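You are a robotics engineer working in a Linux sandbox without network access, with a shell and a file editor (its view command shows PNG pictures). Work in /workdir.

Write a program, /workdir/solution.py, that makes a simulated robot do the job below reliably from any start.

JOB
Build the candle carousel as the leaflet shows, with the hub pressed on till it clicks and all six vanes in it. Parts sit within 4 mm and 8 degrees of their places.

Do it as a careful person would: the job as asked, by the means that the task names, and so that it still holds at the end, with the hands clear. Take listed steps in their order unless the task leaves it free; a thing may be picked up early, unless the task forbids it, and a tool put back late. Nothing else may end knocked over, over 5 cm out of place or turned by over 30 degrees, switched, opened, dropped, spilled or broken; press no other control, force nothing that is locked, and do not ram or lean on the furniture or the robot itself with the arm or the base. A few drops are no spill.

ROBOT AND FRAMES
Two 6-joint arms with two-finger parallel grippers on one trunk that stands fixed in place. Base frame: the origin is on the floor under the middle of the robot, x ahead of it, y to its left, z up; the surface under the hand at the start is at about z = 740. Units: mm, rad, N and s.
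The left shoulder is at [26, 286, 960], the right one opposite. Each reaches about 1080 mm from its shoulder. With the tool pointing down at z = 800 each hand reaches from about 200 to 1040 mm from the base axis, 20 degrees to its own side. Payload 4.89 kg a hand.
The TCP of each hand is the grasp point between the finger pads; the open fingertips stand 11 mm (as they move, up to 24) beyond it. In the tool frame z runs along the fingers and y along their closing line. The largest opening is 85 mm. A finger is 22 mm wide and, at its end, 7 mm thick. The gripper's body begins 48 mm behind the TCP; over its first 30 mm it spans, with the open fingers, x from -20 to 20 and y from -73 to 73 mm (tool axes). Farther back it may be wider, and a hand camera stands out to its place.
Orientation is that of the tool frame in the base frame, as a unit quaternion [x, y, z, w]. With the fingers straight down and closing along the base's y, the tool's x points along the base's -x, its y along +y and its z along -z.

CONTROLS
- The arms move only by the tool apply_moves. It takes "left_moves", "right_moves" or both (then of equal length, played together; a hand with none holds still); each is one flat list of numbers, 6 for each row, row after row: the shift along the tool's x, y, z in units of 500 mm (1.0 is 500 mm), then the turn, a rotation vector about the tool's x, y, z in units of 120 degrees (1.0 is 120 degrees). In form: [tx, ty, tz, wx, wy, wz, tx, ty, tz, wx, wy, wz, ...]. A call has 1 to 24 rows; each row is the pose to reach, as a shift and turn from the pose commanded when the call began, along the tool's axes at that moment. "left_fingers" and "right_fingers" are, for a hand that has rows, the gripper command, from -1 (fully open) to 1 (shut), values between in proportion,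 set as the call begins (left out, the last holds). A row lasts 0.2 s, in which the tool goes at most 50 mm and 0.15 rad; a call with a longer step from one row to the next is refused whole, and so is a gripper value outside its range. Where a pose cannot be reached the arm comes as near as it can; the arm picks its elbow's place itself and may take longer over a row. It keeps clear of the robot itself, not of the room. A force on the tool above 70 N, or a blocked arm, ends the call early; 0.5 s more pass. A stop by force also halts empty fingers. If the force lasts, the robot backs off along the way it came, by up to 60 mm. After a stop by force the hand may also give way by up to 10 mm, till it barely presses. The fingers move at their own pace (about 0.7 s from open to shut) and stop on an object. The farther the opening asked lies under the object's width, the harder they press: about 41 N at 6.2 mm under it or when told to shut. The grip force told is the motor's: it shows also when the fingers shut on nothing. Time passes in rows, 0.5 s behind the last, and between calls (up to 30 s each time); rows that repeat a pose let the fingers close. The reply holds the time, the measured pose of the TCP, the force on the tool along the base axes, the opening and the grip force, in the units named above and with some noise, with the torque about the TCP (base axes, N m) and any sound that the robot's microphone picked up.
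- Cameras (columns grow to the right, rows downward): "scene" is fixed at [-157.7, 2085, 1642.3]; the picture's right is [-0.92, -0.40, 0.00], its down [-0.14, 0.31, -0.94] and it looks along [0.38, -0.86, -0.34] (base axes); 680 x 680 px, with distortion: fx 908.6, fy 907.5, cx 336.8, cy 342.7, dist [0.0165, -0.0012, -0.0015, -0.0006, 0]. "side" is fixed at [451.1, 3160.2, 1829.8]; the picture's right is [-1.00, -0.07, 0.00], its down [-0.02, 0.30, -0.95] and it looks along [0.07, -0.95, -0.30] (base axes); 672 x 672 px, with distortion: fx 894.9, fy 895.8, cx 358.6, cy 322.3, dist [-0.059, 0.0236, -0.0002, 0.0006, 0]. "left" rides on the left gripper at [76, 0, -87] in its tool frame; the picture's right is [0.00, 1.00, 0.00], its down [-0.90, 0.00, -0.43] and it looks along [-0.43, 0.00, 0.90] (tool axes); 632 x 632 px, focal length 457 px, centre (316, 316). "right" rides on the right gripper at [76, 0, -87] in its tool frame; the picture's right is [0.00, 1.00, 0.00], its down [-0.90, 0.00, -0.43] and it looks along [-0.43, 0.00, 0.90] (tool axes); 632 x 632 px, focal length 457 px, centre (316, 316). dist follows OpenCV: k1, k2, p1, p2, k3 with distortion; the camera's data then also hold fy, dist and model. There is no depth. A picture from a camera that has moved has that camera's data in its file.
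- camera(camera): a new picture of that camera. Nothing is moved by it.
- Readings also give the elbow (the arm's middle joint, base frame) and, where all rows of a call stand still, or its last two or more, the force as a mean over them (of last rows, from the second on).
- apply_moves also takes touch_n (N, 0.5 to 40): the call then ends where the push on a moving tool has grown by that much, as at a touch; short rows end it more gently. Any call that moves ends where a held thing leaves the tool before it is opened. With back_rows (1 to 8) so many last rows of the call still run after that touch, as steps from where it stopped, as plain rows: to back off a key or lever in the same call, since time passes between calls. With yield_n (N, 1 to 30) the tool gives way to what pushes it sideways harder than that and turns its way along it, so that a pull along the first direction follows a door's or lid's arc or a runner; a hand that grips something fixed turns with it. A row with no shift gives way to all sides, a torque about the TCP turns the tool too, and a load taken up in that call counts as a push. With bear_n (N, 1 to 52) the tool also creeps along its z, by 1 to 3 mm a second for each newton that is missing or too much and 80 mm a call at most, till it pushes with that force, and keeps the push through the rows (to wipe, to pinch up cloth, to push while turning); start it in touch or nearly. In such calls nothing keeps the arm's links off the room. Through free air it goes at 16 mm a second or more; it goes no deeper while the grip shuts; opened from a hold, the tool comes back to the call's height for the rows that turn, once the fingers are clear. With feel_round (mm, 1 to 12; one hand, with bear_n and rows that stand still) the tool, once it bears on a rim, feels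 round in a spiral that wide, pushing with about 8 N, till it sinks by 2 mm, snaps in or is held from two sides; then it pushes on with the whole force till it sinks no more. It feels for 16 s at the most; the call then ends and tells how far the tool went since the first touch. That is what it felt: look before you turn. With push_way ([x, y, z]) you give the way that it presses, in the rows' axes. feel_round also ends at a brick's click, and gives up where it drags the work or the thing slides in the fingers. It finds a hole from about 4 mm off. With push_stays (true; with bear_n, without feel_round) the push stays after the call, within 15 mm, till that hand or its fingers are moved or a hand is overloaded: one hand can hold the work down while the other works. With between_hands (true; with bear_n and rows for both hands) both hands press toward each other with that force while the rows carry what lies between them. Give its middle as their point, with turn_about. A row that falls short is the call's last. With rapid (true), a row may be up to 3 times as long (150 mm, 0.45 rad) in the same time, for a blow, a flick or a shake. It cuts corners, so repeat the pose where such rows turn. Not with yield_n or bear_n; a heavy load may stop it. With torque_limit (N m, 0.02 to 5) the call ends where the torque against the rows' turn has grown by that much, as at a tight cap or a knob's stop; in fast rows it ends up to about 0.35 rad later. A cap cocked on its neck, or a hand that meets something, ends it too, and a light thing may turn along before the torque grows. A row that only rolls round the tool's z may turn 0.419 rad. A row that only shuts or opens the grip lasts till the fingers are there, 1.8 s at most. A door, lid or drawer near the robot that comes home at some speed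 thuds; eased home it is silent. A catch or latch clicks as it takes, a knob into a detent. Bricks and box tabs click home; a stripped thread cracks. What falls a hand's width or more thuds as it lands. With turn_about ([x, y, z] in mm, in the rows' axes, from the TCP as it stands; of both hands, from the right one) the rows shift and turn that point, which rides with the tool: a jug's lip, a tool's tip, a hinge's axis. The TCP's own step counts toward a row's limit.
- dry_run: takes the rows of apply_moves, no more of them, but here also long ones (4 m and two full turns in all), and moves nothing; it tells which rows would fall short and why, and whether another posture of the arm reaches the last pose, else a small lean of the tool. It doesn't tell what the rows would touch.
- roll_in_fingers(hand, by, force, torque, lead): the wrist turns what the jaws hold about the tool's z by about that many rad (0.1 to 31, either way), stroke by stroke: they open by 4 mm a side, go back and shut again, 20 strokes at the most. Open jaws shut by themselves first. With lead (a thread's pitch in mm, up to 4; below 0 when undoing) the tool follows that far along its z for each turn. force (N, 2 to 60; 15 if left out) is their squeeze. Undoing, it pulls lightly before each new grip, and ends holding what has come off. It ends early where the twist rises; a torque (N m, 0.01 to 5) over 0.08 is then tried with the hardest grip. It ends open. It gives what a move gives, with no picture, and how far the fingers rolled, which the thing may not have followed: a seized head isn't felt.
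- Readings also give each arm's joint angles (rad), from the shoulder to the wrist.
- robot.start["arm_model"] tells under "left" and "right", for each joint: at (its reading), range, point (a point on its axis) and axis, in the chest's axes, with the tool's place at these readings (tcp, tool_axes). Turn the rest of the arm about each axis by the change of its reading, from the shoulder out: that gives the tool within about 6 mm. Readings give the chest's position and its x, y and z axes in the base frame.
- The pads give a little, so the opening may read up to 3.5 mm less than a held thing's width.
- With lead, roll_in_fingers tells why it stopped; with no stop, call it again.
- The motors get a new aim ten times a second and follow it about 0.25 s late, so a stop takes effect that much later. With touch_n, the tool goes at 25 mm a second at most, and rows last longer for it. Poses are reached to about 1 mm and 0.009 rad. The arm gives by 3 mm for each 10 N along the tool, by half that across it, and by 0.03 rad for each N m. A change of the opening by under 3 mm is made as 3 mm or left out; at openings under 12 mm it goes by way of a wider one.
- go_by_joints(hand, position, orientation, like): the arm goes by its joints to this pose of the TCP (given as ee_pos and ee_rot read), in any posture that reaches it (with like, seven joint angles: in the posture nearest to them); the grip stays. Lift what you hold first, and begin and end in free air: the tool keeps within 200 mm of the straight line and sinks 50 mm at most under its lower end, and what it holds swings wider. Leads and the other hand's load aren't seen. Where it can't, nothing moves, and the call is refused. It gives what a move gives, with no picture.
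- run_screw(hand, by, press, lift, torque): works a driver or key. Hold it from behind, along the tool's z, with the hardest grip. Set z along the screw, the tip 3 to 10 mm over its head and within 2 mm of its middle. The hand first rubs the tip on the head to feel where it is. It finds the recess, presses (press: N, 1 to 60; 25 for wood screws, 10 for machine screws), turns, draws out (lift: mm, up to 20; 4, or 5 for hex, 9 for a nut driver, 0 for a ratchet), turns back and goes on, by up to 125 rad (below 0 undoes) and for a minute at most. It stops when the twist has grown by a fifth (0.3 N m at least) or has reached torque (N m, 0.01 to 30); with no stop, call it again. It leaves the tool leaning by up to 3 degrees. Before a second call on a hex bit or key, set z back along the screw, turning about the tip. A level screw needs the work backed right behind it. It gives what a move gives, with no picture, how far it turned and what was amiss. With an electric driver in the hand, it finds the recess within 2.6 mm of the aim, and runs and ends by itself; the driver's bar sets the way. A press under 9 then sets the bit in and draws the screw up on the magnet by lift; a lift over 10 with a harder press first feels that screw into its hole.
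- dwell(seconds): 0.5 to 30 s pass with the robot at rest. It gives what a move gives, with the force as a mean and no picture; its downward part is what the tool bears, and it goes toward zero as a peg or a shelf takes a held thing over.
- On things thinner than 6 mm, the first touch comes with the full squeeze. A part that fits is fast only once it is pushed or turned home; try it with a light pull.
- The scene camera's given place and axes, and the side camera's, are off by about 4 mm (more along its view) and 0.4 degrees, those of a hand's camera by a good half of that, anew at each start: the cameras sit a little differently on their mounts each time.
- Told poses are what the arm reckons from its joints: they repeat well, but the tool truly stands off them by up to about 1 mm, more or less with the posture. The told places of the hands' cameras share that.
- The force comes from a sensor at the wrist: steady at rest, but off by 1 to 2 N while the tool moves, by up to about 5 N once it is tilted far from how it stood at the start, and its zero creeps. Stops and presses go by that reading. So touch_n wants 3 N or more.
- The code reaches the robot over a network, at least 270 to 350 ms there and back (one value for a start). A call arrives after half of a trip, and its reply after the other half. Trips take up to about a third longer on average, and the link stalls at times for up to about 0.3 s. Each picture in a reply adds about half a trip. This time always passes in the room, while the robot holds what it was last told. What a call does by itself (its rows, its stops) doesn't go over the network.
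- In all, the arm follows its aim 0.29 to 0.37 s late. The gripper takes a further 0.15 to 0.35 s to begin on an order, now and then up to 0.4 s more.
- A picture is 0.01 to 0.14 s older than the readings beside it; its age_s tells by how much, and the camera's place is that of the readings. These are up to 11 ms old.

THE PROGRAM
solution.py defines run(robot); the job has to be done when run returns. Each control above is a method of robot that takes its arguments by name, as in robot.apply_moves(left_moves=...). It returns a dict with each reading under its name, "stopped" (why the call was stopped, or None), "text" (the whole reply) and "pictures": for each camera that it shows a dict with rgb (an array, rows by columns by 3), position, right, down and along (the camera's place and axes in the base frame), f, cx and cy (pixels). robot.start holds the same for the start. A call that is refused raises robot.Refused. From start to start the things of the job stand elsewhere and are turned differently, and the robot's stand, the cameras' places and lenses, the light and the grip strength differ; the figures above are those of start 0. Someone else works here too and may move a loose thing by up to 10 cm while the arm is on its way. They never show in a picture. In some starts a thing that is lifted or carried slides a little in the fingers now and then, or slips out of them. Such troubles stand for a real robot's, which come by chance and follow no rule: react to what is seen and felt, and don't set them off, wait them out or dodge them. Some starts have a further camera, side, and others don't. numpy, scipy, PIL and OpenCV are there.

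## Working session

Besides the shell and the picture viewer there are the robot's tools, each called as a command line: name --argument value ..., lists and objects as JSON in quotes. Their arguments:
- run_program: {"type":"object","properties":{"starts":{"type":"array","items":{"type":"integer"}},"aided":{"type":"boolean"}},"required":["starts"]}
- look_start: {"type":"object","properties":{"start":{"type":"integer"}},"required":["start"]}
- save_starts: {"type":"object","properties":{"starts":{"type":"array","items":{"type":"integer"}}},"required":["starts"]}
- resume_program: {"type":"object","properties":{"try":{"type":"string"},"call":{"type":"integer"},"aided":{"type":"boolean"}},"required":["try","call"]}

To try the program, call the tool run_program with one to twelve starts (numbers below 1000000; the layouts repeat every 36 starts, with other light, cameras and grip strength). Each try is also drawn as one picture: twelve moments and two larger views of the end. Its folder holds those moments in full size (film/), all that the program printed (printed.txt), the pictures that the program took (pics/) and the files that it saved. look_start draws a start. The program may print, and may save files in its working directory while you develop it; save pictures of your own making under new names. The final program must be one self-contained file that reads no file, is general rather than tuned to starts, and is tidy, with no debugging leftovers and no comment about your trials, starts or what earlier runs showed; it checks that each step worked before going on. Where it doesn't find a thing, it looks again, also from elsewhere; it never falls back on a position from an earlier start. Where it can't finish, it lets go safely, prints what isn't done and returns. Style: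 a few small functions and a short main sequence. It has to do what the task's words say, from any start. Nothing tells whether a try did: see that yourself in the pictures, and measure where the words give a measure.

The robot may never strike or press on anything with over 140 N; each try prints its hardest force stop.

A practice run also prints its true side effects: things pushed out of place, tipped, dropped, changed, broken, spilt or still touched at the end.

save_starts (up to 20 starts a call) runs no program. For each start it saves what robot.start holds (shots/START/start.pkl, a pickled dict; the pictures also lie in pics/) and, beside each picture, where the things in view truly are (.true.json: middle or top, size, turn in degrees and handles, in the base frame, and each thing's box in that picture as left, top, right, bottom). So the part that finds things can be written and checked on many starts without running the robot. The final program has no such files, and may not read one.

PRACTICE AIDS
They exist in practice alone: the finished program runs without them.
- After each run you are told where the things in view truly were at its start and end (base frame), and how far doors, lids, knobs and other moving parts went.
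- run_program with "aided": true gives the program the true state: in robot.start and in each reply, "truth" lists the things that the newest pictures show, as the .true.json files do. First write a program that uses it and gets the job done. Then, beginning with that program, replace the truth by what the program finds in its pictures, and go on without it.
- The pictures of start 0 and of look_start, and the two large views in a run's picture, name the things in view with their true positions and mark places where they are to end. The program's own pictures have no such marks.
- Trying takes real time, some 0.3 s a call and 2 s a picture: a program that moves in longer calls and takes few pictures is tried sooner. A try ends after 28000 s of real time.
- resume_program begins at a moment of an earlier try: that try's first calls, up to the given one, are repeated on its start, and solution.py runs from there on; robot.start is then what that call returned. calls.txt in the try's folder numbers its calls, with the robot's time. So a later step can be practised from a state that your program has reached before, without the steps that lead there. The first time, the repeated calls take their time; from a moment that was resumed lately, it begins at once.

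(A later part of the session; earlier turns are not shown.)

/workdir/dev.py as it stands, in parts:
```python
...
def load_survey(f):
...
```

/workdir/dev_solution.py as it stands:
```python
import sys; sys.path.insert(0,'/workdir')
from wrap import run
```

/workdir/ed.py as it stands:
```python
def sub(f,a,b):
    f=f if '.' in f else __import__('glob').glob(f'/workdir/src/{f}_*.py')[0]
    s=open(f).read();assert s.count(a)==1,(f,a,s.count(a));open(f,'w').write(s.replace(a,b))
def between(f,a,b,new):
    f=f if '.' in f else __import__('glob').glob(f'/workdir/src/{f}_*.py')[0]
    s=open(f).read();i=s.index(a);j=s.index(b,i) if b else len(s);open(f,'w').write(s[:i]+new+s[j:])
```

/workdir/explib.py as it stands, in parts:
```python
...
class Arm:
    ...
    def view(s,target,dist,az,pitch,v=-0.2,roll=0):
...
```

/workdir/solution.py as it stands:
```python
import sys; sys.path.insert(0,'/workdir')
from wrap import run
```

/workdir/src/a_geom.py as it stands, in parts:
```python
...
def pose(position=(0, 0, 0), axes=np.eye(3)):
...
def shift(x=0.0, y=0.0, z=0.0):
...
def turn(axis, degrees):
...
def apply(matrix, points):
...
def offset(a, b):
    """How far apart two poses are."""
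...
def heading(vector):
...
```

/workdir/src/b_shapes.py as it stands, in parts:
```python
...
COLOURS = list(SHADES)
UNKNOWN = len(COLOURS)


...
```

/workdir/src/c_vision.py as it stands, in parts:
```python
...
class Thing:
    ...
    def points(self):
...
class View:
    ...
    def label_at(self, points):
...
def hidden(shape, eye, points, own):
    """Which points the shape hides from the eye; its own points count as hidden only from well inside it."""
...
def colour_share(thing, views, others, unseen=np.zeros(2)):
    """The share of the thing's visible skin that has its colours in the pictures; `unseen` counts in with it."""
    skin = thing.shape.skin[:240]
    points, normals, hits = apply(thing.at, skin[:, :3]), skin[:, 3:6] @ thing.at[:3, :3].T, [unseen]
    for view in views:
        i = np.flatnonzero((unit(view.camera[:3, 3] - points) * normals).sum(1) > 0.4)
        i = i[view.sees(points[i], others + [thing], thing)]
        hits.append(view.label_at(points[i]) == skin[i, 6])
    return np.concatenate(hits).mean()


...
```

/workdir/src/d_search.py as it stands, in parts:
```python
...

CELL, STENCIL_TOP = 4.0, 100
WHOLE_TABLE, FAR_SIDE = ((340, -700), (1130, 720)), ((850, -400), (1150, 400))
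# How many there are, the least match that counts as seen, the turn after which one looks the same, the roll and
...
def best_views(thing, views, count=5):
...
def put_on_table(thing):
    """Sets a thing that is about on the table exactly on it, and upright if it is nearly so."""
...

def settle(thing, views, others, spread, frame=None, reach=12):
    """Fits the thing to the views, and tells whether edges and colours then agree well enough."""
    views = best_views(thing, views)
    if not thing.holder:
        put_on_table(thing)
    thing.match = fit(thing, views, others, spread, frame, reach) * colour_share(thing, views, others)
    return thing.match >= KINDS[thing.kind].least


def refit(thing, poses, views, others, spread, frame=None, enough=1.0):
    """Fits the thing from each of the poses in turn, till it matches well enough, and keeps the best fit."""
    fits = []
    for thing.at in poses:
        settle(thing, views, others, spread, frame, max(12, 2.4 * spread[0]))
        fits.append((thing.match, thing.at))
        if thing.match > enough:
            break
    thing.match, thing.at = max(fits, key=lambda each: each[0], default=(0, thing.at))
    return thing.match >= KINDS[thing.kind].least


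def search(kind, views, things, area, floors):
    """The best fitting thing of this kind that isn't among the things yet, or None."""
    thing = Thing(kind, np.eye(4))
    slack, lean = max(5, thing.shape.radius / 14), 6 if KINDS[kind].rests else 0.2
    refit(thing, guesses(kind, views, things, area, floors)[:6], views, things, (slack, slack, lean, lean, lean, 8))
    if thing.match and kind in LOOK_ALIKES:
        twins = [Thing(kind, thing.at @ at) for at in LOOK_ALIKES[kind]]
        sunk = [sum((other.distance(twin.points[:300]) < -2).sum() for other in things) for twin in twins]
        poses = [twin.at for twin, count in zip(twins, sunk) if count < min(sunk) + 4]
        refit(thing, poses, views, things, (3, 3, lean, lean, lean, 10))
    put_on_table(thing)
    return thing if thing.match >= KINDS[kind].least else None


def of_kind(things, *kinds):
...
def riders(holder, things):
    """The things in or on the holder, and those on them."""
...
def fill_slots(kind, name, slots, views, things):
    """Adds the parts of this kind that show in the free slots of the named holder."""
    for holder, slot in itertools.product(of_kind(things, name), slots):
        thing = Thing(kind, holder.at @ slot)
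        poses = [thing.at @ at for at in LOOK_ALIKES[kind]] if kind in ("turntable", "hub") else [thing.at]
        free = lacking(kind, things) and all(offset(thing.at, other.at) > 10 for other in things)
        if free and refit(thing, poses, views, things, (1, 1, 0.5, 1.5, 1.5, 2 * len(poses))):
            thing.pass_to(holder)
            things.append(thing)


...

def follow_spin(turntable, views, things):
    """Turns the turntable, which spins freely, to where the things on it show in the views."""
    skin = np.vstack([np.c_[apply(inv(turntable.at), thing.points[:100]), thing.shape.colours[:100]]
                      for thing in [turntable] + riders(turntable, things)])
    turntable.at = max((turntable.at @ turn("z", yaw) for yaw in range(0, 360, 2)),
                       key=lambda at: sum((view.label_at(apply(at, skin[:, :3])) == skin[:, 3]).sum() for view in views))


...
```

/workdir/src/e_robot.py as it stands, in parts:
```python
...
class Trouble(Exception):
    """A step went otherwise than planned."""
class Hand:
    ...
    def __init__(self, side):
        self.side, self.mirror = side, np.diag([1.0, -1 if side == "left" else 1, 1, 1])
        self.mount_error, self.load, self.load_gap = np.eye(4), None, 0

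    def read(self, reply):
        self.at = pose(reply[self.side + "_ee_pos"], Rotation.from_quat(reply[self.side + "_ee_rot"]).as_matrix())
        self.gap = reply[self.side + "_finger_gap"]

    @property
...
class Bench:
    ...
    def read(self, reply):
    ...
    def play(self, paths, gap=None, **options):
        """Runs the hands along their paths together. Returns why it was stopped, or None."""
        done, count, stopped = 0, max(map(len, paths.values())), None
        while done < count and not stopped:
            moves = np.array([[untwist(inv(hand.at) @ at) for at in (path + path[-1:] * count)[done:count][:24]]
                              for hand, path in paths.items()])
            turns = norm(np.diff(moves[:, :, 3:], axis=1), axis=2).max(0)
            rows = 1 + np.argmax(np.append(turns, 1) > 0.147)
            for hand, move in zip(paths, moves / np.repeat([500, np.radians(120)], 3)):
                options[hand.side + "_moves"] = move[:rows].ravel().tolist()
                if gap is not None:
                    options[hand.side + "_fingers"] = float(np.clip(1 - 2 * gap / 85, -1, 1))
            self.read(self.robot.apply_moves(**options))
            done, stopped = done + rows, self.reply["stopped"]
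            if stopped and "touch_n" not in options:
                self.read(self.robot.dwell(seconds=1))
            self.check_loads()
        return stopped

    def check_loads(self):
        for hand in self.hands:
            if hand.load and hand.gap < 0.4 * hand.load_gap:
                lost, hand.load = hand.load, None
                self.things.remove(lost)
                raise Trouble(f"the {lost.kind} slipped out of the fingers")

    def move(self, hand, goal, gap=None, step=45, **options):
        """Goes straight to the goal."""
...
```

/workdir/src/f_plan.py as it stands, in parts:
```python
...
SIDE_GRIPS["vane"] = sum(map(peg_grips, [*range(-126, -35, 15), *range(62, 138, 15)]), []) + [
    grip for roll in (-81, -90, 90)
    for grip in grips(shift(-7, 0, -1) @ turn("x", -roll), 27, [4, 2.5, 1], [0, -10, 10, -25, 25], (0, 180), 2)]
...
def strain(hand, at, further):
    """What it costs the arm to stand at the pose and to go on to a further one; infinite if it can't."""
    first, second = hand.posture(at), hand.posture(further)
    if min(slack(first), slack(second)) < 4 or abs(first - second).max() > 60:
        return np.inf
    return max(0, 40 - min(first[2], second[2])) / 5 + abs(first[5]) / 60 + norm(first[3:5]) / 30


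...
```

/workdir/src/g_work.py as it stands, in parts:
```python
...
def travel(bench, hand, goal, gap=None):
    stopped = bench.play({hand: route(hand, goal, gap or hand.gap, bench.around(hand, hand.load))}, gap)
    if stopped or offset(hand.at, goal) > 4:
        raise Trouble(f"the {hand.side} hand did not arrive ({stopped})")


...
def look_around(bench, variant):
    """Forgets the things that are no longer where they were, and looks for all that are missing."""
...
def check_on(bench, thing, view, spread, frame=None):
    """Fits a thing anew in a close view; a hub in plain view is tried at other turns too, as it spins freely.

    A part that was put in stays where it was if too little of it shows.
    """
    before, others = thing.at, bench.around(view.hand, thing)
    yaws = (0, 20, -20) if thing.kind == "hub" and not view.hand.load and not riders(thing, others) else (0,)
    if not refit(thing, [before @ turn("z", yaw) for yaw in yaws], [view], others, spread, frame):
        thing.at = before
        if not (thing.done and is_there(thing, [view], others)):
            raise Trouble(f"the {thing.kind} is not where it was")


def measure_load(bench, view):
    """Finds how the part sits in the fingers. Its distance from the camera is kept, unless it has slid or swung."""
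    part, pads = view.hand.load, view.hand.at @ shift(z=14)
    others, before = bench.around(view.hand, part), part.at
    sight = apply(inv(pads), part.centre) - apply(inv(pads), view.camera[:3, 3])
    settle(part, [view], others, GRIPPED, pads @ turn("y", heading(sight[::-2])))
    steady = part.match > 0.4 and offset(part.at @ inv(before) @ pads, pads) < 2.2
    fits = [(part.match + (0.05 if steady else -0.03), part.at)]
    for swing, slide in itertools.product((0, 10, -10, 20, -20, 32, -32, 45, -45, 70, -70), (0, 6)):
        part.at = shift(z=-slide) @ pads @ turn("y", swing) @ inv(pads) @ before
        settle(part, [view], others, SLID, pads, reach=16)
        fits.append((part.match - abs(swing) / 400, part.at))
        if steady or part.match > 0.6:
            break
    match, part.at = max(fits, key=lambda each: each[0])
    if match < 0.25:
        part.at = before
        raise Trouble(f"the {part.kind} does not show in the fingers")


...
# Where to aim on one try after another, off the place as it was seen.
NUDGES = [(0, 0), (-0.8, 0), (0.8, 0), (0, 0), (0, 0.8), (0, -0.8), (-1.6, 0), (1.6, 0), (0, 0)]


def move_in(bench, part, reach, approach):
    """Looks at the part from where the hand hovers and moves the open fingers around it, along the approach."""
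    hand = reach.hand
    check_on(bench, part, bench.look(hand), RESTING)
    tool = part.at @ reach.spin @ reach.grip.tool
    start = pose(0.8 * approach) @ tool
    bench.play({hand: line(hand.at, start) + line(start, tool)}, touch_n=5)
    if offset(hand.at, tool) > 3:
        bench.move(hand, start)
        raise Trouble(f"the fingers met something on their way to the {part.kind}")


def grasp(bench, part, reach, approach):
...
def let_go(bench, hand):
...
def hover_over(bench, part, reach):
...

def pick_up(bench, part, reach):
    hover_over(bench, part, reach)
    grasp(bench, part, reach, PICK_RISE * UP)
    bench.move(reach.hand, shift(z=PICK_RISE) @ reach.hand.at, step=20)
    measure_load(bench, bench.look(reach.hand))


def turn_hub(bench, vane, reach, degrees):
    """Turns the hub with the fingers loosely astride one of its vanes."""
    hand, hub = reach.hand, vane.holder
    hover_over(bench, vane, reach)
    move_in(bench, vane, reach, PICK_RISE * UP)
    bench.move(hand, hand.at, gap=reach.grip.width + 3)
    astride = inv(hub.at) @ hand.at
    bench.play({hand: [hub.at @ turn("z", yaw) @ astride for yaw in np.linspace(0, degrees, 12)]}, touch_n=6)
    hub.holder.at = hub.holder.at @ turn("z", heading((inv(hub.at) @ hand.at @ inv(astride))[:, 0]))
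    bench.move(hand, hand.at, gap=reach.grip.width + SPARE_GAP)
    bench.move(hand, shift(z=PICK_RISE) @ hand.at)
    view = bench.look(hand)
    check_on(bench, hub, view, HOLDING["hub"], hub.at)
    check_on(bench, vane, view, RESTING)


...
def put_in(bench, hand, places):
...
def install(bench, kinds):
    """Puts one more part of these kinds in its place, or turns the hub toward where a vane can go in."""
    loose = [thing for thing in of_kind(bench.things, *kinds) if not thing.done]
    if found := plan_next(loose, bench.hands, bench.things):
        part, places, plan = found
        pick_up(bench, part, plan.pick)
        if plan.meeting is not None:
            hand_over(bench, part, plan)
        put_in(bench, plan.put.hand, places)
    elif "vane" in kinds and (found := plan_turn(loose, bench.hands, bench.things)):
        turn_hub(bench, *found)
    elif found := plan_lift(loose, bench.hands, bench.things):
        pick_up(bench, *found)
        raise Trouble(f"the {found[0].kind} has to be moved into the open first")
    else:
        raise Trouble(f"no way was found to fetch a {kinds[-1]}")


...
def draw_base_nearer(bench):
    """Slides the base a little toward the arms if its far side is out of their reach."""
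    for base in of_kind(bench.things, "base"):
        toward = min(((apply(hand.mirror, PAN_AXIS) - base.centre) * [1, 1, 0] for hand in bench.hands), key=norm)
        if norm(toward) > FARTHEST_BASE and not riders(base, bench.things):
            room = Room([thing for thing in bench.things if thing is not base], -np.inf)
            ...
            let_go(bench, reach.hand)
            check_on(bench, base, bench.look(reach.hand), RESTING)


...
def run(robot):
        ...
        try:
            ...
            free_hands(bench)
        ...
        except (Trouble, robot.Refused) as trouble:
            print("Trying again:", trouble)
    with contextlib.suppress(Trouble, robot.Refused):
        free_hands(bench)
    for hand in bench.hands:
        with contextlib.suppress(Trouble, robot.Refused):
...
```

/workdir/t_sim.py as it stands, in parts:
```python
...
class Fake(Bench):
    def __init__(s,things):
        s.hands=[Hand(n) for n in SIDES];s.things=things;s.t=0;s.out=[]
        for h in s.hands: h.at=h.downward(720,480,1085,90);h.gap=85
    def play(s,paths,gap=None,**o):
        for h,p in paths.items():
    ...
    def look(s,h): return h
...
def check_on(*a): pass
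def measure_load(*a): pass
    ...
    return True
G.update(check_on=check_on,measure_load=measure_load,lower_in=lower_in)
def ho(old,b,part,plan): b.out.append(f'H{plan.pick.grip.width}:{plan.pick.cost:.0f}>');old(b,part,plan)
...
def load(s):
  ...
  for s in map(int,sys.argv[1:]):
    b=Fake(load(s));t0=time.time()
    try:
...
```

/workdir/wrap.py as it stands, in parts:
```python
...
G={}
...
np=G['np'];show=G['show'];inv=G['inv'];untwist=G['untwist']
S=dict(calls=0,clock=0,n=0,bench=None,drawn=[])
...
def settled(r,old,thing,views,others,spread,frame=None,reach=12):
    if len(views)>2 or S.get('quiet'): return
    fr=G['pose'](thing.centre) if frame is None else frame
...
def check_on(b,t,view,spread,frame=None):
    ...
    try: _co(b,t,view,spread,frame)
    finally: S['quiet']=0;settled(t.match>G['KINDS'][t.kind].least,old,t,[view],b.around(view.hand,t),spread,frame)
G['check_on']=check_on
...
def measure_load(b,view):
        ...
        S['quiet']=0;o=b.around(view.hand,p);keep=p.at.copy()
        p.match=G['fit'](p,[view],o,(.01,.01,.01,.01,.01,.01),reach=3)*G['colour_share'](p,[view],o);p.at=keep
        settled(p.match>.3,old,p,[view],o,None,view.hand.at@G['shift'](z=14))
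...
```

```bash
cd /workdir && cp -r src v/src_ctx6 && python3 - <<'E'
from ed import *
# colours
sub('b','UNKNOWN = len(COLOURS)\n','WOOD, WHITE, UNKNOWN = COLOURS.index("wood"), COLOURS.index("white"), len(COLOURS)\n')
sub('c','''    """The share of the thing's visible skin that has its colours in the pictures; `unseen` counts in with it."""
''','''    """The share of the thing's visible skin that has its colours in the pictures; `unseen` counts in with it.

    Wood may be over-exposed, so white partly counts for it.
    """
''')
sub('c','''        hits.append(view.label_at(points[i]) == skin[i, 6])
''','''        shown, own = view.label_at(points[i]), skin[i, 6]
        hits.append((shown == own) + 0.6 * (shown == WHITE) * (own == WOOD))
''')
between('d','def settle(','def search(','''def settle(thing, views, others, spread, frame=None, reach=12):
    """Fits the thing to the views and notes how well edges and colours then agree.

    Colour counts less in a single close view, where the hand casts its shadow.
    """
    views = best_views(thing, views)
    if not thing.holder:
        put_on_table(thing)
    edges = fit(thing, views, others, spread, frame, reach)
    thing.match = edges * colour_share(thing, views, others) ** (1 if len(views) > 1 else 0.5)
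    return thing.match


def refit(thing, poses, views, others, spread, frame=None):
    """Fits the thing from each of the poses and keeps the best fit. Returns its match."""
    fits = []
    for thing.at in poses:
        fits.append((settle(thing, views, others, spread, frame, max(12, 2.4 * spread[0])), thing.at))
    thing.match, thing.at = max(fits, key=lambda each: each[0], default=(0, thing.at))
    return thing.match


''')
sub('d','''        if free and refit(thing, poses, views, things, (1, 1, 0.5, 1.5, 1.5, 2 * len(poses))):''','''        if free and refit(thing, poses, views, things, (1, 1, 0.5, 1.5, 1.5, 2 * len(poses))) >= KINDS[kind].least:''')
sub('d','''CELL, STENCIL_TOP = 4.0, 100
''','''CELL, STENCIL_TOP, SURE = 4.0, 100, 0.3
''')
between('d','def follow_spin(','','''def follow_spin(turntable, views, things, most=180):
    """Turns the turntable, which spins freely, to where the things on it show in the views."""
    skin = np.vstack([np.c_[apply(inv(turntable.at), thing.points[:100]), thing.shape.colours[:100]]
                      for thing in [turntable] + riders(turntable, things)])
    poses = [turntable.at @ turn("z", yaw) for yaw in np.linspace(-most, most, 181)]
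    hits = [sum((view.label_at(apply(at, skin[:, :3])) == skin[:, 3]).sum() for view in views) for at in poses]
    turntable.at = poses[np.argmax(hits)]


def is_there(thing, views, things):
    """Whether a thing still shows where it was. A part that was put in counts as there while it is hidden."""
    others = [other for other in things if other is not thing]
    if thing.kind == "turntable" and thing.done and riders(thing, things):
        follow_spin(thing, views, things)
    if thing.done:
        return colour_share(thing, best_views(thing, views), others, np.ones(20)) > 0.35
    return thing.kind == "leaflet" or settle(thing, views, others, (3, 3, 0.7, 1, 1, 4)) > SURE


''')
# robot
sub('e','''        self.mount_error, self.load, self.load_gap = np.eye(4), None, 0
''','''        self.mount_error, self.load, self.load_gap, self.unrest = np.eye(4), None, 0, 0
''')
sub('e','''        self.gap = reply[self.side + "_finger_gap"]
''','''        self.gap, self.weight = reply[self.side + "_finger_gap"], -reply[self.side + "_force"][2]
''')
sub('e','''                self.read(self.robot.dwell(seconds=1))
''','''                self.rest(1)
''')
sub('e','''    def check_loads(self):''','''    def rest(self, seconds):
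        self.read(self.robot.dwell(seconds=seconds))

    def check_loads(self):''')
# plan
sub('f','''    grip for roll in (-81, -90, 90)''','''    grip for roll in (-90, 90)''')
sub('f','''    """What it costs the arm to stand at the pose and to go on to a further one; infinite if it can't."""
''','''    """What it costs the arm to stand at the pose and to go on to a further one; infinite if it can't.

    After failures chance has a share in it, so that another way gets tried.
    """
''')
sub('f','''    return max(0, 40 - min(first[2], second[2])) / 5 + abs(first[5]) / 60 + norm(first[3:5]) / 30
''','''    stretch = max(0, 40 - min(first[2], second[2]))
    return stretch / 5 + abs(first[5]) / 60 + norm(first[3:5]) / 30 + hand.unrest * random.random()
''')
# work
sub('g','''    if stopped or offset(hand.at, goal) > 4:
        raise''','''    if not stopped and offset(hand.at, goal) > 4:
        stopped = bench.move(hand, goal)
    if stopped or offset(hand.at, goal) > 4:
        raise''')
sub('g','''    if not refit(thing, [before @ turn("z", yaw) for yaw in yaws], [view], others, spread, frame):''','''    if refit(thing, [before @ turn("z", yaw) for yaw in yaws], [view], others, spread, frame) < SURE:''')
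sub('g','''    steady = part.match > 0.4 and offset''','''    steady = part.match > 0.42 and offset''')
sub('g','''        fits.append((part.match - abs(swing) / 400, part.at))
        if steady or part.match > 0.6:''','''        fits.append((part.match - abs(swing) / 300, part.at))
        if steady or part.match > 0.63:''')
sub('g','''    """Looks at the part from where the hand hovers and moves the open fingers around it, along the approach."""
    hand = reach.hand
    check_on(bench, part, bench.look(hand), RESTING)
''','''    """Looks at the part from where the hand hovers and moves the open fingers around it, along the approach.

    A part that stands in a slot is taken square to the slot, or its peg would jam there.
    """
    hand = reach.hand
    check_on(bench, part, bench.look(hand), RESTING)
    if in_slot(part):
        peg = (TABLE + 15 - part.at[2, 3]) * UP
        part.at = pose(apply(part.at, peg)) @ turn("z", heading(part.at[:, 0])) @ pose(-peg)
''')
sub('g','''def move_in(''','''def in_slot(part):
    return isinstance(part.holder, Thing) and part.holder.kind in ("rack", "tray")


def move_in(''')
between('g','def pick_up(','def turn_hub(','''def pick_up(bench, part, reach):
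    """Grips the part and lifts it. If its rack or tray comes along, both are put down again."""
    hand, slotted = reach.hand, in_slot(part)
    hover_over(bench, part, reach)
    grasp(bench, part, reach, PICK_RISE * UP)
    start, weight = hand.at, hand.weight
    bench.move(hand, shift(z=PICK_RISE) @ start, step=20)
    if slotted and hand.weight > weight + HOLDER_WEIGHT:
        bench.rest(1)
        if hand.weight > weight + HOLDER_WEIGHT:
            bench.move(hand, start, touch_n=6)
            let_go(bench, hand)
            raise Trouble(f"the {part.kind} sticks in its slot")
    measure_load(bench, bench.look(hand))


''')
sub('g','''NUDGES = [''','''NUDGES = [''')
sub('g','''(1.6, 0), (0, 0)]
''','''(1.6, 0), (0, 0)]
HOLDER_WEIGHT = 1.2
''')
sub('g','''    view = bench.look(hand)
    check_on(bench, hub, view, HOLDING["hub"], hub.at)
''','''    view = bench.look(hand)
    follow_spin(hub.holder, [view], bench.things, 25)
    check_on(bench, hub, view, HOLDING["hub"], hub.at)
''')
sub('g','''            check_on(bench, base, bench.look(reach.hand), RESTING)
''','''            bench.things.remove(base)
            look_around(bench, 1)
''')
sub('g','''        put_in(bench, plan.put.hand, places)
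''','''        put_in(bench, plan.put.hand, places)
        for hand in bench.hands:
            hand.unrest = 0
''')
sub('g','''            print("Trying again:", trouble)
''','''            print("Trying again:", trouble)
            for hand in bench.hands:
                hand.unrest += 4
''')
sub('wrap.py',"""if len(views)>2 or S.get('quiet'): return""","""if len(views)>2 or S.get('quiet'): return""")
sub('wrap.py',"""settled(t.match>G['KINDS'][t.kind].least,""","""settled(t.match>G['SURE'],""")
sub('wrap.py',"""*G['colour_share'](p,[view],o);""","""*G['colour_share'](p,[view],o)**.5;""")
sub('t_sim.py',"h.gap=85\n","h.gap=85;h.weight=0\n")
sub('t_sim.py',"G.update(check_on=check_on,","def look_around(b,v): b.things.append(BASE[0])\nBASE=[]\nG.update(look_around=look_around,check_on=check_on,")
sub('t_sim.py',"b=Fake(load(s));t0=time.time()","b=Fake(load(s));t0=time.time();BASE[:]=of_kind(b.things,'base')")
E
grep -n "settle(\|refit(" src/*.py t_find.py; cat t_find.py
cat > t_tmp.py <<'E'
from dev import *
for f in sorted(glob.glob('runs/016_start*/survey*.pkl')):
    T,H,V=load_survey(f)
    if not T: continue
    print(f,sum(t.done for t in T),[(t.kind,round(settle(t,V,[o for o in T if o is not t],(3,3,.7,1,1,4)),2)) for t in T if not t.done and t.kind!='leaflet'])
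E
python3 t_tmp.py
```

```text
src/d_search.py:120:def settle(thing, views, others, spread, frame=None, reach=12):
src/d_search.py:133:def refit(thing, poses, views, others, spread, frame=None):
src/d_search.py:137:        fits.append((settle(thing, views, others, spread, frame, max(12, 2.4 * spread[0])), thing.at))
src/d_search.py:146:    refit(thing, guesses(kind, views, things, area, floors)[:6], views, things, (slack, slack, lean, lean, lean, 8))
src/d_search.py:151:        refit(thing, poses, views, things, (3, 3, lean, lean, lean, 10))
src/d_search.py:175:        if free and refit(thing, poses, views, things, (1, 1, 0.5, 1.5, 1.5, 2 * len(poses))) >= KINDS[kind].least:
src/d_search.py:206:    return thing.kind == "leaflet" or settle(thing, views, others, (3, 3, 0.7, 1, 1, 4)) > SURE
src/g_work.py:62:    if refit(thing, [before @ turn("z", yaw) for yaw in yaws], [view], others, spread, frame) < SURE:
src/g_work.py:73:    settle(part, [view], others, GRIPPED, pads @ turn("y", heading(sight[::-2])))
src/g_work.py:78:        settle(part, [view], others, SLID, pads, reach=16)
"""t_find.py S|survey.pkl ...: the first look-around, offline"""
from dev import *
import sys,re,warnings;warnings.simplefilter('ignore')
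def tid(t,T):
    c=[u for u in T if u['kind']==t.kind]
    if not c: return None
    u=min(c,key=lambda u:norm(u['centre']-t.centre));d=t.centre-u['centre']
    return (round(norm(d),1),round(angle(t.at[:3,2],UP)-u['tilt'])) if norm(d)<30 or t.kind!='vane' else None
def one(a):
    if a.isdigit(): s=int(a);H,V=survey_views(s)
    else: s=int(re.findall(r'start(\d+)',a)[0]);_,H,V=load_survey(a if a.endswith('pkl') else f'runs/{a}/survey19.pkl')
    T=truth(s);t0=time.process_time()
    class B: hands=H;things=[]
    import dev;dev.survey=lambda *a:V;look_around(B,0);things=B.things
    lo={k:min(t.match for t in of_kind(things,k)) for k in KINDS if of_kind(things,k)}
    print(f'{a} {time.process_time()-t0:.0f}s n={len(things)}',' '.join(f'{k[:3]}{q*100:.0f}' for k,q in lo.items() if q<KINDS[k].least+.12),*[f'{t.kind[:3]}!{tid(t,T)}' for t in things if tid(t,T) and (tid(t,T)[0]>3 or abs(tid(t,T)[1])>3)],
      *[f'MISSING {k}' for k in KINDS if lacking(k,things)],flush=True)
    return H,V,things
if __name__=='__main__':
    for s in sys.argv[1:]: H,V,things=one(s)
runs/016_start10/survey470.pkl 20 [('base', np.float64(0.59)), ('rack', np.float64(0.85)), ('tray', np.float64(0.83)), ('block', np.float64(0.86))]
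runs/016_start10/survey60.pkl 0 [('base', np.float64(0.72)), ('rack', np.float64(0.81)), ('tray', np.float64(0.9)), ('yoke', np.float64(0.77)), ('turntable', np.float64(0.79)), ('block', np.float64(0.88)), ('hub', np.float64(0.88)), ('candle', np.float64(0.8)), ('candle', np.float64(0.77)), ('candle', np.float64(0.82)), ('candle', np.float64(0.84)), ('post', np.float64(0.63)), ('post', np.float64(0.64)), ('post', np.float64(0.66)), ('post', np.float64(0.66)), ('snowman', np.float64(0.61)), ('tree', np.float64(0.65)), ('tree', np.float64(0.65)), ('vane', np.float64(0.71)), ('vane', np.float64(0.69)), ('vane', np.float64(0.69)), ('vane', np.float64(0.68)), ('vane', np.float64(0.67)), ('vane', np.float64(0.66))]
runs/016_start12/survey298.pkl 14 [('base', np.float64(0.61)), ('rack', np.float64(0.79)), ('tray', np.float64(0.87)), ('vane', np.float64(0.69)), ('vane', np.float64(0.66)), ('vane', np.float64(0.66)), ('vane', np.float64(0.78)), ('vane', np.float64(0.71)), ('vane', np.float64(0.68))]
runs/016_start12/survey458.pkl 19 [('base', np.float64(0.62)), ('rack', np.float64(0.77)), ('tray', np.float64(0.9)), ('vane', np.float64(0.74)), ('block', np.float64(0.79))]
runs/016_start12/survey496.pkl 19 [('base', np.float64(0.6)), ('rack', np.float64(0.83)), ('tray', np.float64(0.91)), ('vane', np.float64(0.71)), ('block', np.float64(0.85))]
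runs/016_start12/survey534.pkl 19 [('base', np.float64(0.57)), ('rack', np.float64(0.75)), ('tray', np.float64(0.81)), ('vane', np.float64(0.72)), ('block', np.float64(0.81))]
runs/016_start12/survey572.pkl 19 [('base', np.float64(0.65)), ('rack', np.float64(0.85)), ('tray', np.float64(0.86)), ('vane', np.float64(0.73)), ('block', np.float64(0.8))]
runs/016_start20/survey393.pkl 15 [('base', np.float64(0.56)), ('rack', np.float64(0.82)), ('tray', np.float64(0.78)), ('block', np.float64(0.85)), ('vane', np.float64(0.7)), ('vane', np.float64(0.75)), ('vane', np.float64(0.7)), ('vane', np.float64(0.68)), ('vane', np.float64(0.71))]
runs/016_start20/survey571.pkl 19 [('base', np.float64(0.27)), ('rack', np.float64(0.88)), ('tray', np.float64(0.0)), ('block', np.float64(0.82)), ('vane', np.float64(0.67))]
runs/016_start20/survey590.pkl 18 [('base', np.float64(0.24)), ('rack', np.float64(0.7)), ('block', np.float64(0.88)), ('vane', np.float64(0.7)), ('tray', np.float64(0.13))]
runs/016_start20/survey82.pkl 1 [('base', np.float64(0.67)), ('rack', np.float64(0.75)), ('tray', np.float64(0.83)), ('yoke', np.float64(0.78)), ('block', np.float64(0.84)), ('hub', np.float64(0.86)), ('candle', np.float64(0.76)), ('candle', np.float64(0.76)), ('candle', np.float64(0.76)), ('candle', np.float64(0.74)), ('post', np.float64(0.56)), ('post', np.float64(0.56)), ('post', np.float64(0.57)), ('post', np.float64(0.57)), ('snowman', np.float64(0.52)), ('tree', np.float64(0.61)), ('tree', np.float64(0.56)), ('vane', np.float64(0.64)), ('vane', np.float64(0.69)), ('vane', np.float64(0.71)), ('vane', np.float64(0.7)), ('vane', np.float64(0.67)), ('vane', np.float64(0.67))]
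runs/016_start34/survey114.pkl 3 [('base', np.float64(0.6)), ('rack', np.float64(0.63)), ('tray', np.float64(0.82)), ('yoke', np.float64(0.7)), ('block', np.float64(0.75)), ('hub', np.float64(0.76)), ('candle', np.float64(0.73)), ('candle', np.float64(0.73)), ('candle', np.float64(0.68)), ('candle', np.float64(0.71)), ('post', np.float64(0.53)), ('post', np.float64(0.52)), ('post', np.float64(0.55)), ('post', np.float64(0.55)), ('vane', np.float64(0.63)), ('vane', np.float64(0.65)), ('vane', np.float64(0.66)), ('vane', np.float64(0.66)), ('vane', np.float64(0.67)), ('vane', np.float64(0.66))]
runs/016_start34/survey133.pkl 3 [('base', np.float64(0.57)), ('rack', np.float64(0.74)), ('tray', np.float64(0.78)), ('yoke', np.float64(0.7)), ('block', np.float64(0.78)), ('hub', np.float64(0.77)), ('candle', np.float64(0.79)), ('candle', np.float64(0.78)), ('candle', np.float64(0.72)), ('candle', np.float64(0.7)), ('post', np.float64(0.5)), ('post', np.float64(0.58)), ('post', np.float64(0.52)), ('post', np.float64(0.49)), ('vane', np.float64(0.62)), ('vane', np.float64(0.61)), ('vane', np.float64(0.63)), ('vane', np.float64(0.63)), ('vane', np.float64(0.66)), ('vane', np.float64(0.64))]
runs/016_start34/survey152.pkl 3 [('base', np.float64(0.57)), ('rack', np.float64(0.77)), ('tray', np.float64(0.74)), ('yoke', np.float64(0.68)), ('block', np.float64(0.78)), ('hub', np.float64(0.79)), ('candle', np.float64(0.74)), ('candle', np.float64(0.75)), ('candle', np.float64(0.71)), ('candle', np.float64(0.69)), ('post', np.float64(0.57)), ('post', np.float64(0.6)), ('post', np.float64(0.56)), ('post', np.float64(0.56)), ('vane', np.float64(0.66)), ('vane', np.float64(0.64)), ('vane', np.float64(0.68)), ('vane', np.float64(0.64)), ('vane', np.float64(0.67)), ('vane', np.float64(0.67))]
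runs/016_start34/survey501.pkl 18 [('base', np.float64(0.52)), ('rack', np.float64(0.8)), ('tray', np.float64(0.79)), ('block', np.float64(0.76)), ('vane', np.float64(0.65)), ('vane', np.float64(0.68))]
runs/016_start34/survey557.pkl 20 [('base', np.float64(0.51)), ('rack', np.float64(0.76)), ('tray', np.float64(0.78)), ('block', np.float64(0.77))]
runs/016_start34/survey58.pkl 1 [('base', np.float64(0.61)), ('rack', np.float64(0.69)), ('tray', np.float64(0.76)), ('yoke', np.float64(0.7)), ('block', np.float64(0.74)), ('hub', np.float64(0.77)), ('candle', np.float64(0.76)), ('candle', np.float64(0.79)), ('candle', np.float64(0.73)), ('candle', np.float64(0.71)), ('post', np.float64(0.55)), ('post', np.float64(0.6)), ('post', np.float64(0.56)), ('post', np.float64(0.52)), ('tree', np.float64(0.59)), ('tree', np.float64(0.56)), ('vane', np.float64(0.64)), ('vane', np.float64(0.65)), ('vane', np.float64(0.65)), ('vane', np.float64(0.62)), ('vane', np.float64(0.65)), ('vane', np.float64(0.69))]
```

```bash
cd /workdir && export OMP_NUM_THREADS=1 OPENBLAS_NUM_THREADS=1; (nohup python3 t_sim.py $(seq 0 35) > v/sim_a.txt 2>&1 &) ; echo '{"troubles":3,"resume":"/workdir/runs/016_start20/state496.pkl"}' > opt.json; cp dev_solution.py solution.py; sleep 45; cat v/sim_a.txt
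```

```text
Traceback (most recent call last):
  File "/workdir/t_sim.py", line 67, in <module>
    try: G['install'](b,kinds)
         ~~~~~~~~~~~~^^^^^^^^^
  File "<string>", line 1388, in install
  File "/workdir/t_sim.py", line 27, in <lambda>
    old=G[name];G[name]=lambda *a,**k:f(old,*a,**k)
                                      ~^^^^^^^^^^^^
  File "/workdir/t_sim.py", line 46, in th
    def th(old,b,v,r,d): b.out.append(f'TURN{d}{r.hand.side[0]}:{r.cost:.0f}');old(b,v,r,d)
                                                                               ~~~^^^^^^^^^
  File "<string>", line 1285, in turn_hub
  File "<string>", line 707, in follow_spin
  File "<string>", line 707, in <genexpr>
AttributeError: 'Hand' object has no attribute 'label_at'
```

resume_program --try "016_start20" --call 496

```text
start 20: the program ran to its end; ended at 1017 s after 47 calls; force stops 1, the hardest at 70 N; side effects: none; picture: runs/017_start20/film.png
truly, at the start (base frame, mm): carousel base middle [845.0, -1.0, 762.0], turned -72.0 degrees; carousel turntable middle [565.0, -245.0, 819.0], turned 143.0 degrees; wooden tree middle [967.0, -456.0, 772.0], turned -73.0 degrees; wooden tree middle [669.0, -367.0, 772.0], turned -2.0 degrees; wooden snowman middle [891.0, -163.0, 772.0], turned 9.0 degrees; turned post middle [803.0, -212.0, 819.0], turned -93.0 degrees; red candle middle [747.0, -209.0, 780.0], turned -93.0 degrees; turned post middle [800.0, -267.0, 819.0], turned -93.0 degrees; red candle middle [744.0, -264.0, 780.0], turned -93.0 degrees; turned post middle [797.0, -322.0, 819.0], turned -93.0 degrees; red candle middle [741.0, -319.0, 780.0], turned -93.0 degrees; turned post middle [795.0, -377.0, 819.0], turned -93.0 degrees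; red candle middle [739.0, -374.0, 780.0], turned -93.0 degrees; cross yoke middle [869.0, 289.0, 746.0], turned 97.0 degrees; fan vane middle [669.0, 395.0, 765.0], turned 0.0 degrees; fan vane middle [669.0, 349.0, 765.0], turned 0.0 degrees
truly, at the end (base frame, mm): carousel base middle [807.0, -18.0, 762.0], turned -71.0 degrees; carousel turntable middle [807.0, -18.0, 843.0], turned 171.0 degrees; wooden tree middle [835.0, -40.0, 816.0], turned 42.0 degrees; wooden tree middle [774.0, -31.0, 816.0], turned 33.0 degrees; wooden snowman middle [813.0, 18.0, 817.0], turned 72.0 degrees; turned post middle [772.0, -89.0, 825.0], turned -87.0 degrees; red candle middle [731.0, -44.0, 804.0], turned -24.0 degrees; turned post middle [735.0, 18.0, 825.0], turned -77.0 degrees; red candle middle [833.0, -93.0, 804.0], turned -57.0 degrees; turned post middle [879.0, -52.0, 825.0], turned -72.0 degrees; red candle middle [781.0, 58.0, 804.0], turned -104.0 degrees; turned post middle [842.0, 54.0, 825.0], turned -57.0 degrees; red candle middle [883.0, 8.0, 804.0], turned -24.0 degrees; cross yoke middle [808.0, -18.0, 889.0], turned 64.0 degrees; fan vane middle [876.0, -10.0, 933.0], turned 6.0 degrees; fan vane middle [835.0, 46.0, 932.0], turned 66.0 degrees
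The carousel is built.
done 20 real 309
```

```bash
cd /workdir; python3 lg.py 017_start20 0 60 'install' | grep -v ' err' | cut -c1-170 | head -50; sed -i 's/^G.update(look_around=look_around,/G.update(follow_spin=check_on,look_around=look_around,/' t_sim.py; export OMP_NUM_THREADS=1 OPENBLAS_NUM_THREADS=1; (nohup python3 t_sim.py $(seq 0 35) > v/sim_a.txt 2>&1 &)
```

```text
[0 0s] == install ('vane',)
[0 0s] plan vane (619.7 394.4 762.8 -5.1 -0.2 -0.1) 0.3s left w12 (11 0 31 180 15 180) cost 6.2; left w12 (11 0 31 180 15 180) cost 7.0;
[1 948s] mv l 17 {f: 0.39} (631.8 396.6 852.7) F(1.3 -0.5 0.6) gap 26.1
[2 948s]   fit#1 vane 0.71  d (1.1 0.8 -0.5 1.3 -0.6 -0.1) at (620.8 395.3 761.8 -3.8 -0.8 -0.2)
[3 951s] mv l 3 {t: 5} (632.0 396.1 791.5) F(1.3 -0.2 0.3) gap 26.1
[4 953s] mv l 1 {f: 1.0} (632.0 396.1 791.6) F(1.2 0.0 0.6) gap 11.9
[5 954s] mv l 3  (631.7 396.0 851.2) F(1.5 -0.5 0.1) gap 11.9
[6 954s]   fit#2 vane 0.68  d (0.0 0.4 0.0 0.4 -1.6 0.3) at (621.3 395.7 820.6 -0.2 -1.6 -0.3)
[7 960s] mv l 20  (836.2 -15.6 1002.1) F(0.9 -0.2 0.4) gap 11.9
[8 960s]   fit#3 vane 0.65  d (-0.0 -0.1 -0.0 -0.1 3.1 -0.1) at (824.1 -17.2 971.8 0.0 3.1 6.6)
[8 960s]   fit#4 hub 0.84  d (0.0 0.7 0.1 -0.1 0.0 -0.1) at (807.2 -17.8 914.6 -0.0 0.0 -53.7)
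[9 962s] mv l 1 {t: 5} (837.9 -13.6 984.6) F(1.2 -0.4 0.6) gap 11.9
[10 962s]   fit#5 vane 0.65  d (-0.0 -0.1 -0.0 0.1 0.3 0.3) at (826.9 -14.9 955.1 0.0 0.2 5.9)
[10 962s]   fit#6 hub 0.74  d (-0.4 -0.1 0.0 -0.3 -0.0 -0.0) at (806.8 -17.5 914.6 -0.3 0.0 -53.8)
[11 964s] mv l 1 {t: 5} (838.3 -13.7 979.7) F(1.5 -0.1 0.3) gap 11.9
[12 964s]   fit#7 vane 0.62  d (-0.0 0.0 -0.0 0.1 0.1 -0.0) at (827.1 -15.1 949.7 -0.1 0.3 5.9)
[12 964s]   fit#8 hub 0.77  d (0.2 0.0 -0.0 0.0 0.1 -0.1) at (806.9 -17.6 914.6 -0.3 0.1 -53.8)
[13 966s] mv l 9 {t: 5} (838.2 -13.5 975.8) F(1.7 -0.5 1.2) gap 11.9 STOP row 5: touch
[14 968s] mv l 3  (838.0 -13.4 1001.9) F(1.5 -0.3 0.2) gap 11.9
[15 968s]   fit#9 vane 0.68  d (0.0 0.0 0.0 -0.0 -0.0 0.1) at (827.0 -15.0 972.1 -0.0 0.3 5.9)
[16 970s] mv l 6  (837.7 -14.4 1002.0) F(1.2 -0.1 0.9) gap 11.9
[17 970s]   fit#10 vane 0.67  d (0.0 -0.0 0.0 -0.0 -0.0 -0.0) at (827.1 -15.6 971.2 -0.2 0.5 6.4)
[17 970s]   fit#11 hub 0.82  d (-0.0 -0.0 0.1 0.1 -0.0 0.0) at (806.9 -17.6 914.7 -0.2 0.1 -53.8)
[18 972s] mv l 1 {t: 5} (838.2 -14.1 985.0) F(1.5 -0.3 0.4) gap 11.9
[19 972s]   fit#12 vane 0.62  d (-0.0 -0.0 -0.0 0.1 0.1 0.0) at (827.2 -15.5 954.8 0.3 0.0 6.3)
[19 972s]   fit#13 hub 0.79  d (-0.0 -0.2 -0.1 -0.1 0.0 0.2) at (806.8 -17.7 914.5 -0.3 0.2 -53.6)
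[20 974s] mv l 1 {t: 5} (839.3 -13.5 979.0) F(1.8 -0.3 0.6) gap 11.9
[21 974s]   fit#14 vane 0.60  d (0.0 -0.0 0.0 -0.0 -0.0 -0.0) at (828.2 -15.1 949.0 -0.2 0.5 6.3)
[21 974s]   fit#15 hub 0.78  d (-0.1 0.3 0.0 0.2 -0.1 -1.1) at (807.0 -17.4 914.6 -0.1 0.1 -54.8)
[22 977s] mv l 8 {t: 5} (838.4 -14.1 962.4) F(2.0 -0.4 4.7) gap 11.9
[23 980s] mv l 1 {f: 0.39} (838.3 -14.1 962.4) F(1.4 -0.3 0.7) gap 26.1
[24 981s] mv l 2  (838.4 -14.2 1018.7) F(1.8 -0.3 -0.3) gap 26.1
[25 981s]   fit#16 hub 0.76  d (0.6 -0.1 0.1 0.1 0.0 -1.3) at (807.2 -18.0 914.7 -0.1 0.1 -56.1)
[25 981s]   fit#17 vane 0.62  d (0.7 0.8 -0.3 0.3 1.6 1.9) at (827.9 -15.8 932.3 0.4 1.6 5.8)
[26 983s] mv lr 3  (838.1 -14.5 1085.1) F(1.7 -0.6 0.2) gap 26.1
[27 986s] mv lr 13 {f: -1.0, f: -1.0} (467.6 165.3 1085.8) F(0.0 -0.3 0.3) gap 85.3
[30 990s] mv lr 9 {f: -1.0, f: -1.0} (467.1 466.5 1085.4) F(0.4 -0.2 0.4) gap 85.3
[33 994s] mv lr 8 {f: -1.0, f: -1.0} (747.2 464.9 1085.2) F(-0.1 0.0 0.2) gap 85.3
[36 997s] mv lr 8 {f: -1.0, f: -1.0} (747.6 166.1 1084.5) F(0.0 0.0 0.4) gap 85.3
[39 1002s] mv lr 13 {f: -1.0, f: -1.0} (687.1 236.4 1085.3) F(0.1 -0.1 0.2) gap 85.3
[42 1005s] mv lr 7 {f: -1.0, f: -1.0} (688.0 496.2 1085.1) F(0.0 -0.2 0.2) gap 85.3
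[44 1005s] found 25 done 20 [] [] (1.0 -0.9 0.0 1.4 -0.3 1.5) (2.7 -2.3 -2.0 -2.7 -2.7 2.8)
[45 1012s] mv l 19  (420.9 562.2 1099.3) F(0.4 0.3 0.0) gap 85.3
[46 1017s] mv r 19  (419.6 -560.2 1100.0) F(1.1 1.2 -0.6) gap 85.3
```

View /workdir/runs/017_start20/film.png

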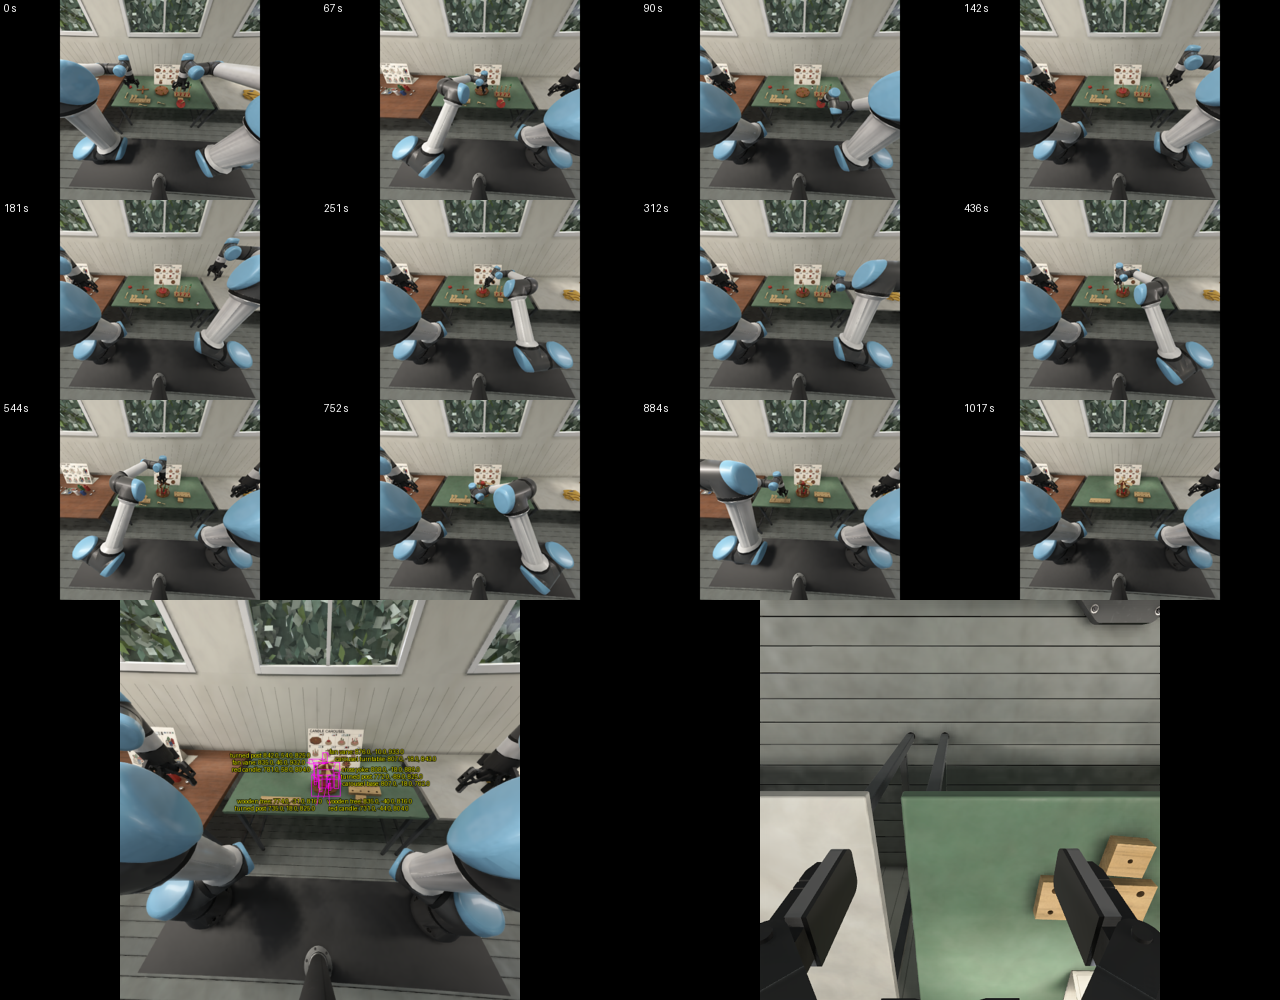

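```bash
cd /workdir && echo '{"troubles":9}' > opt.json; cp dev_solution.py solution.py
```

```text
(no output)
```

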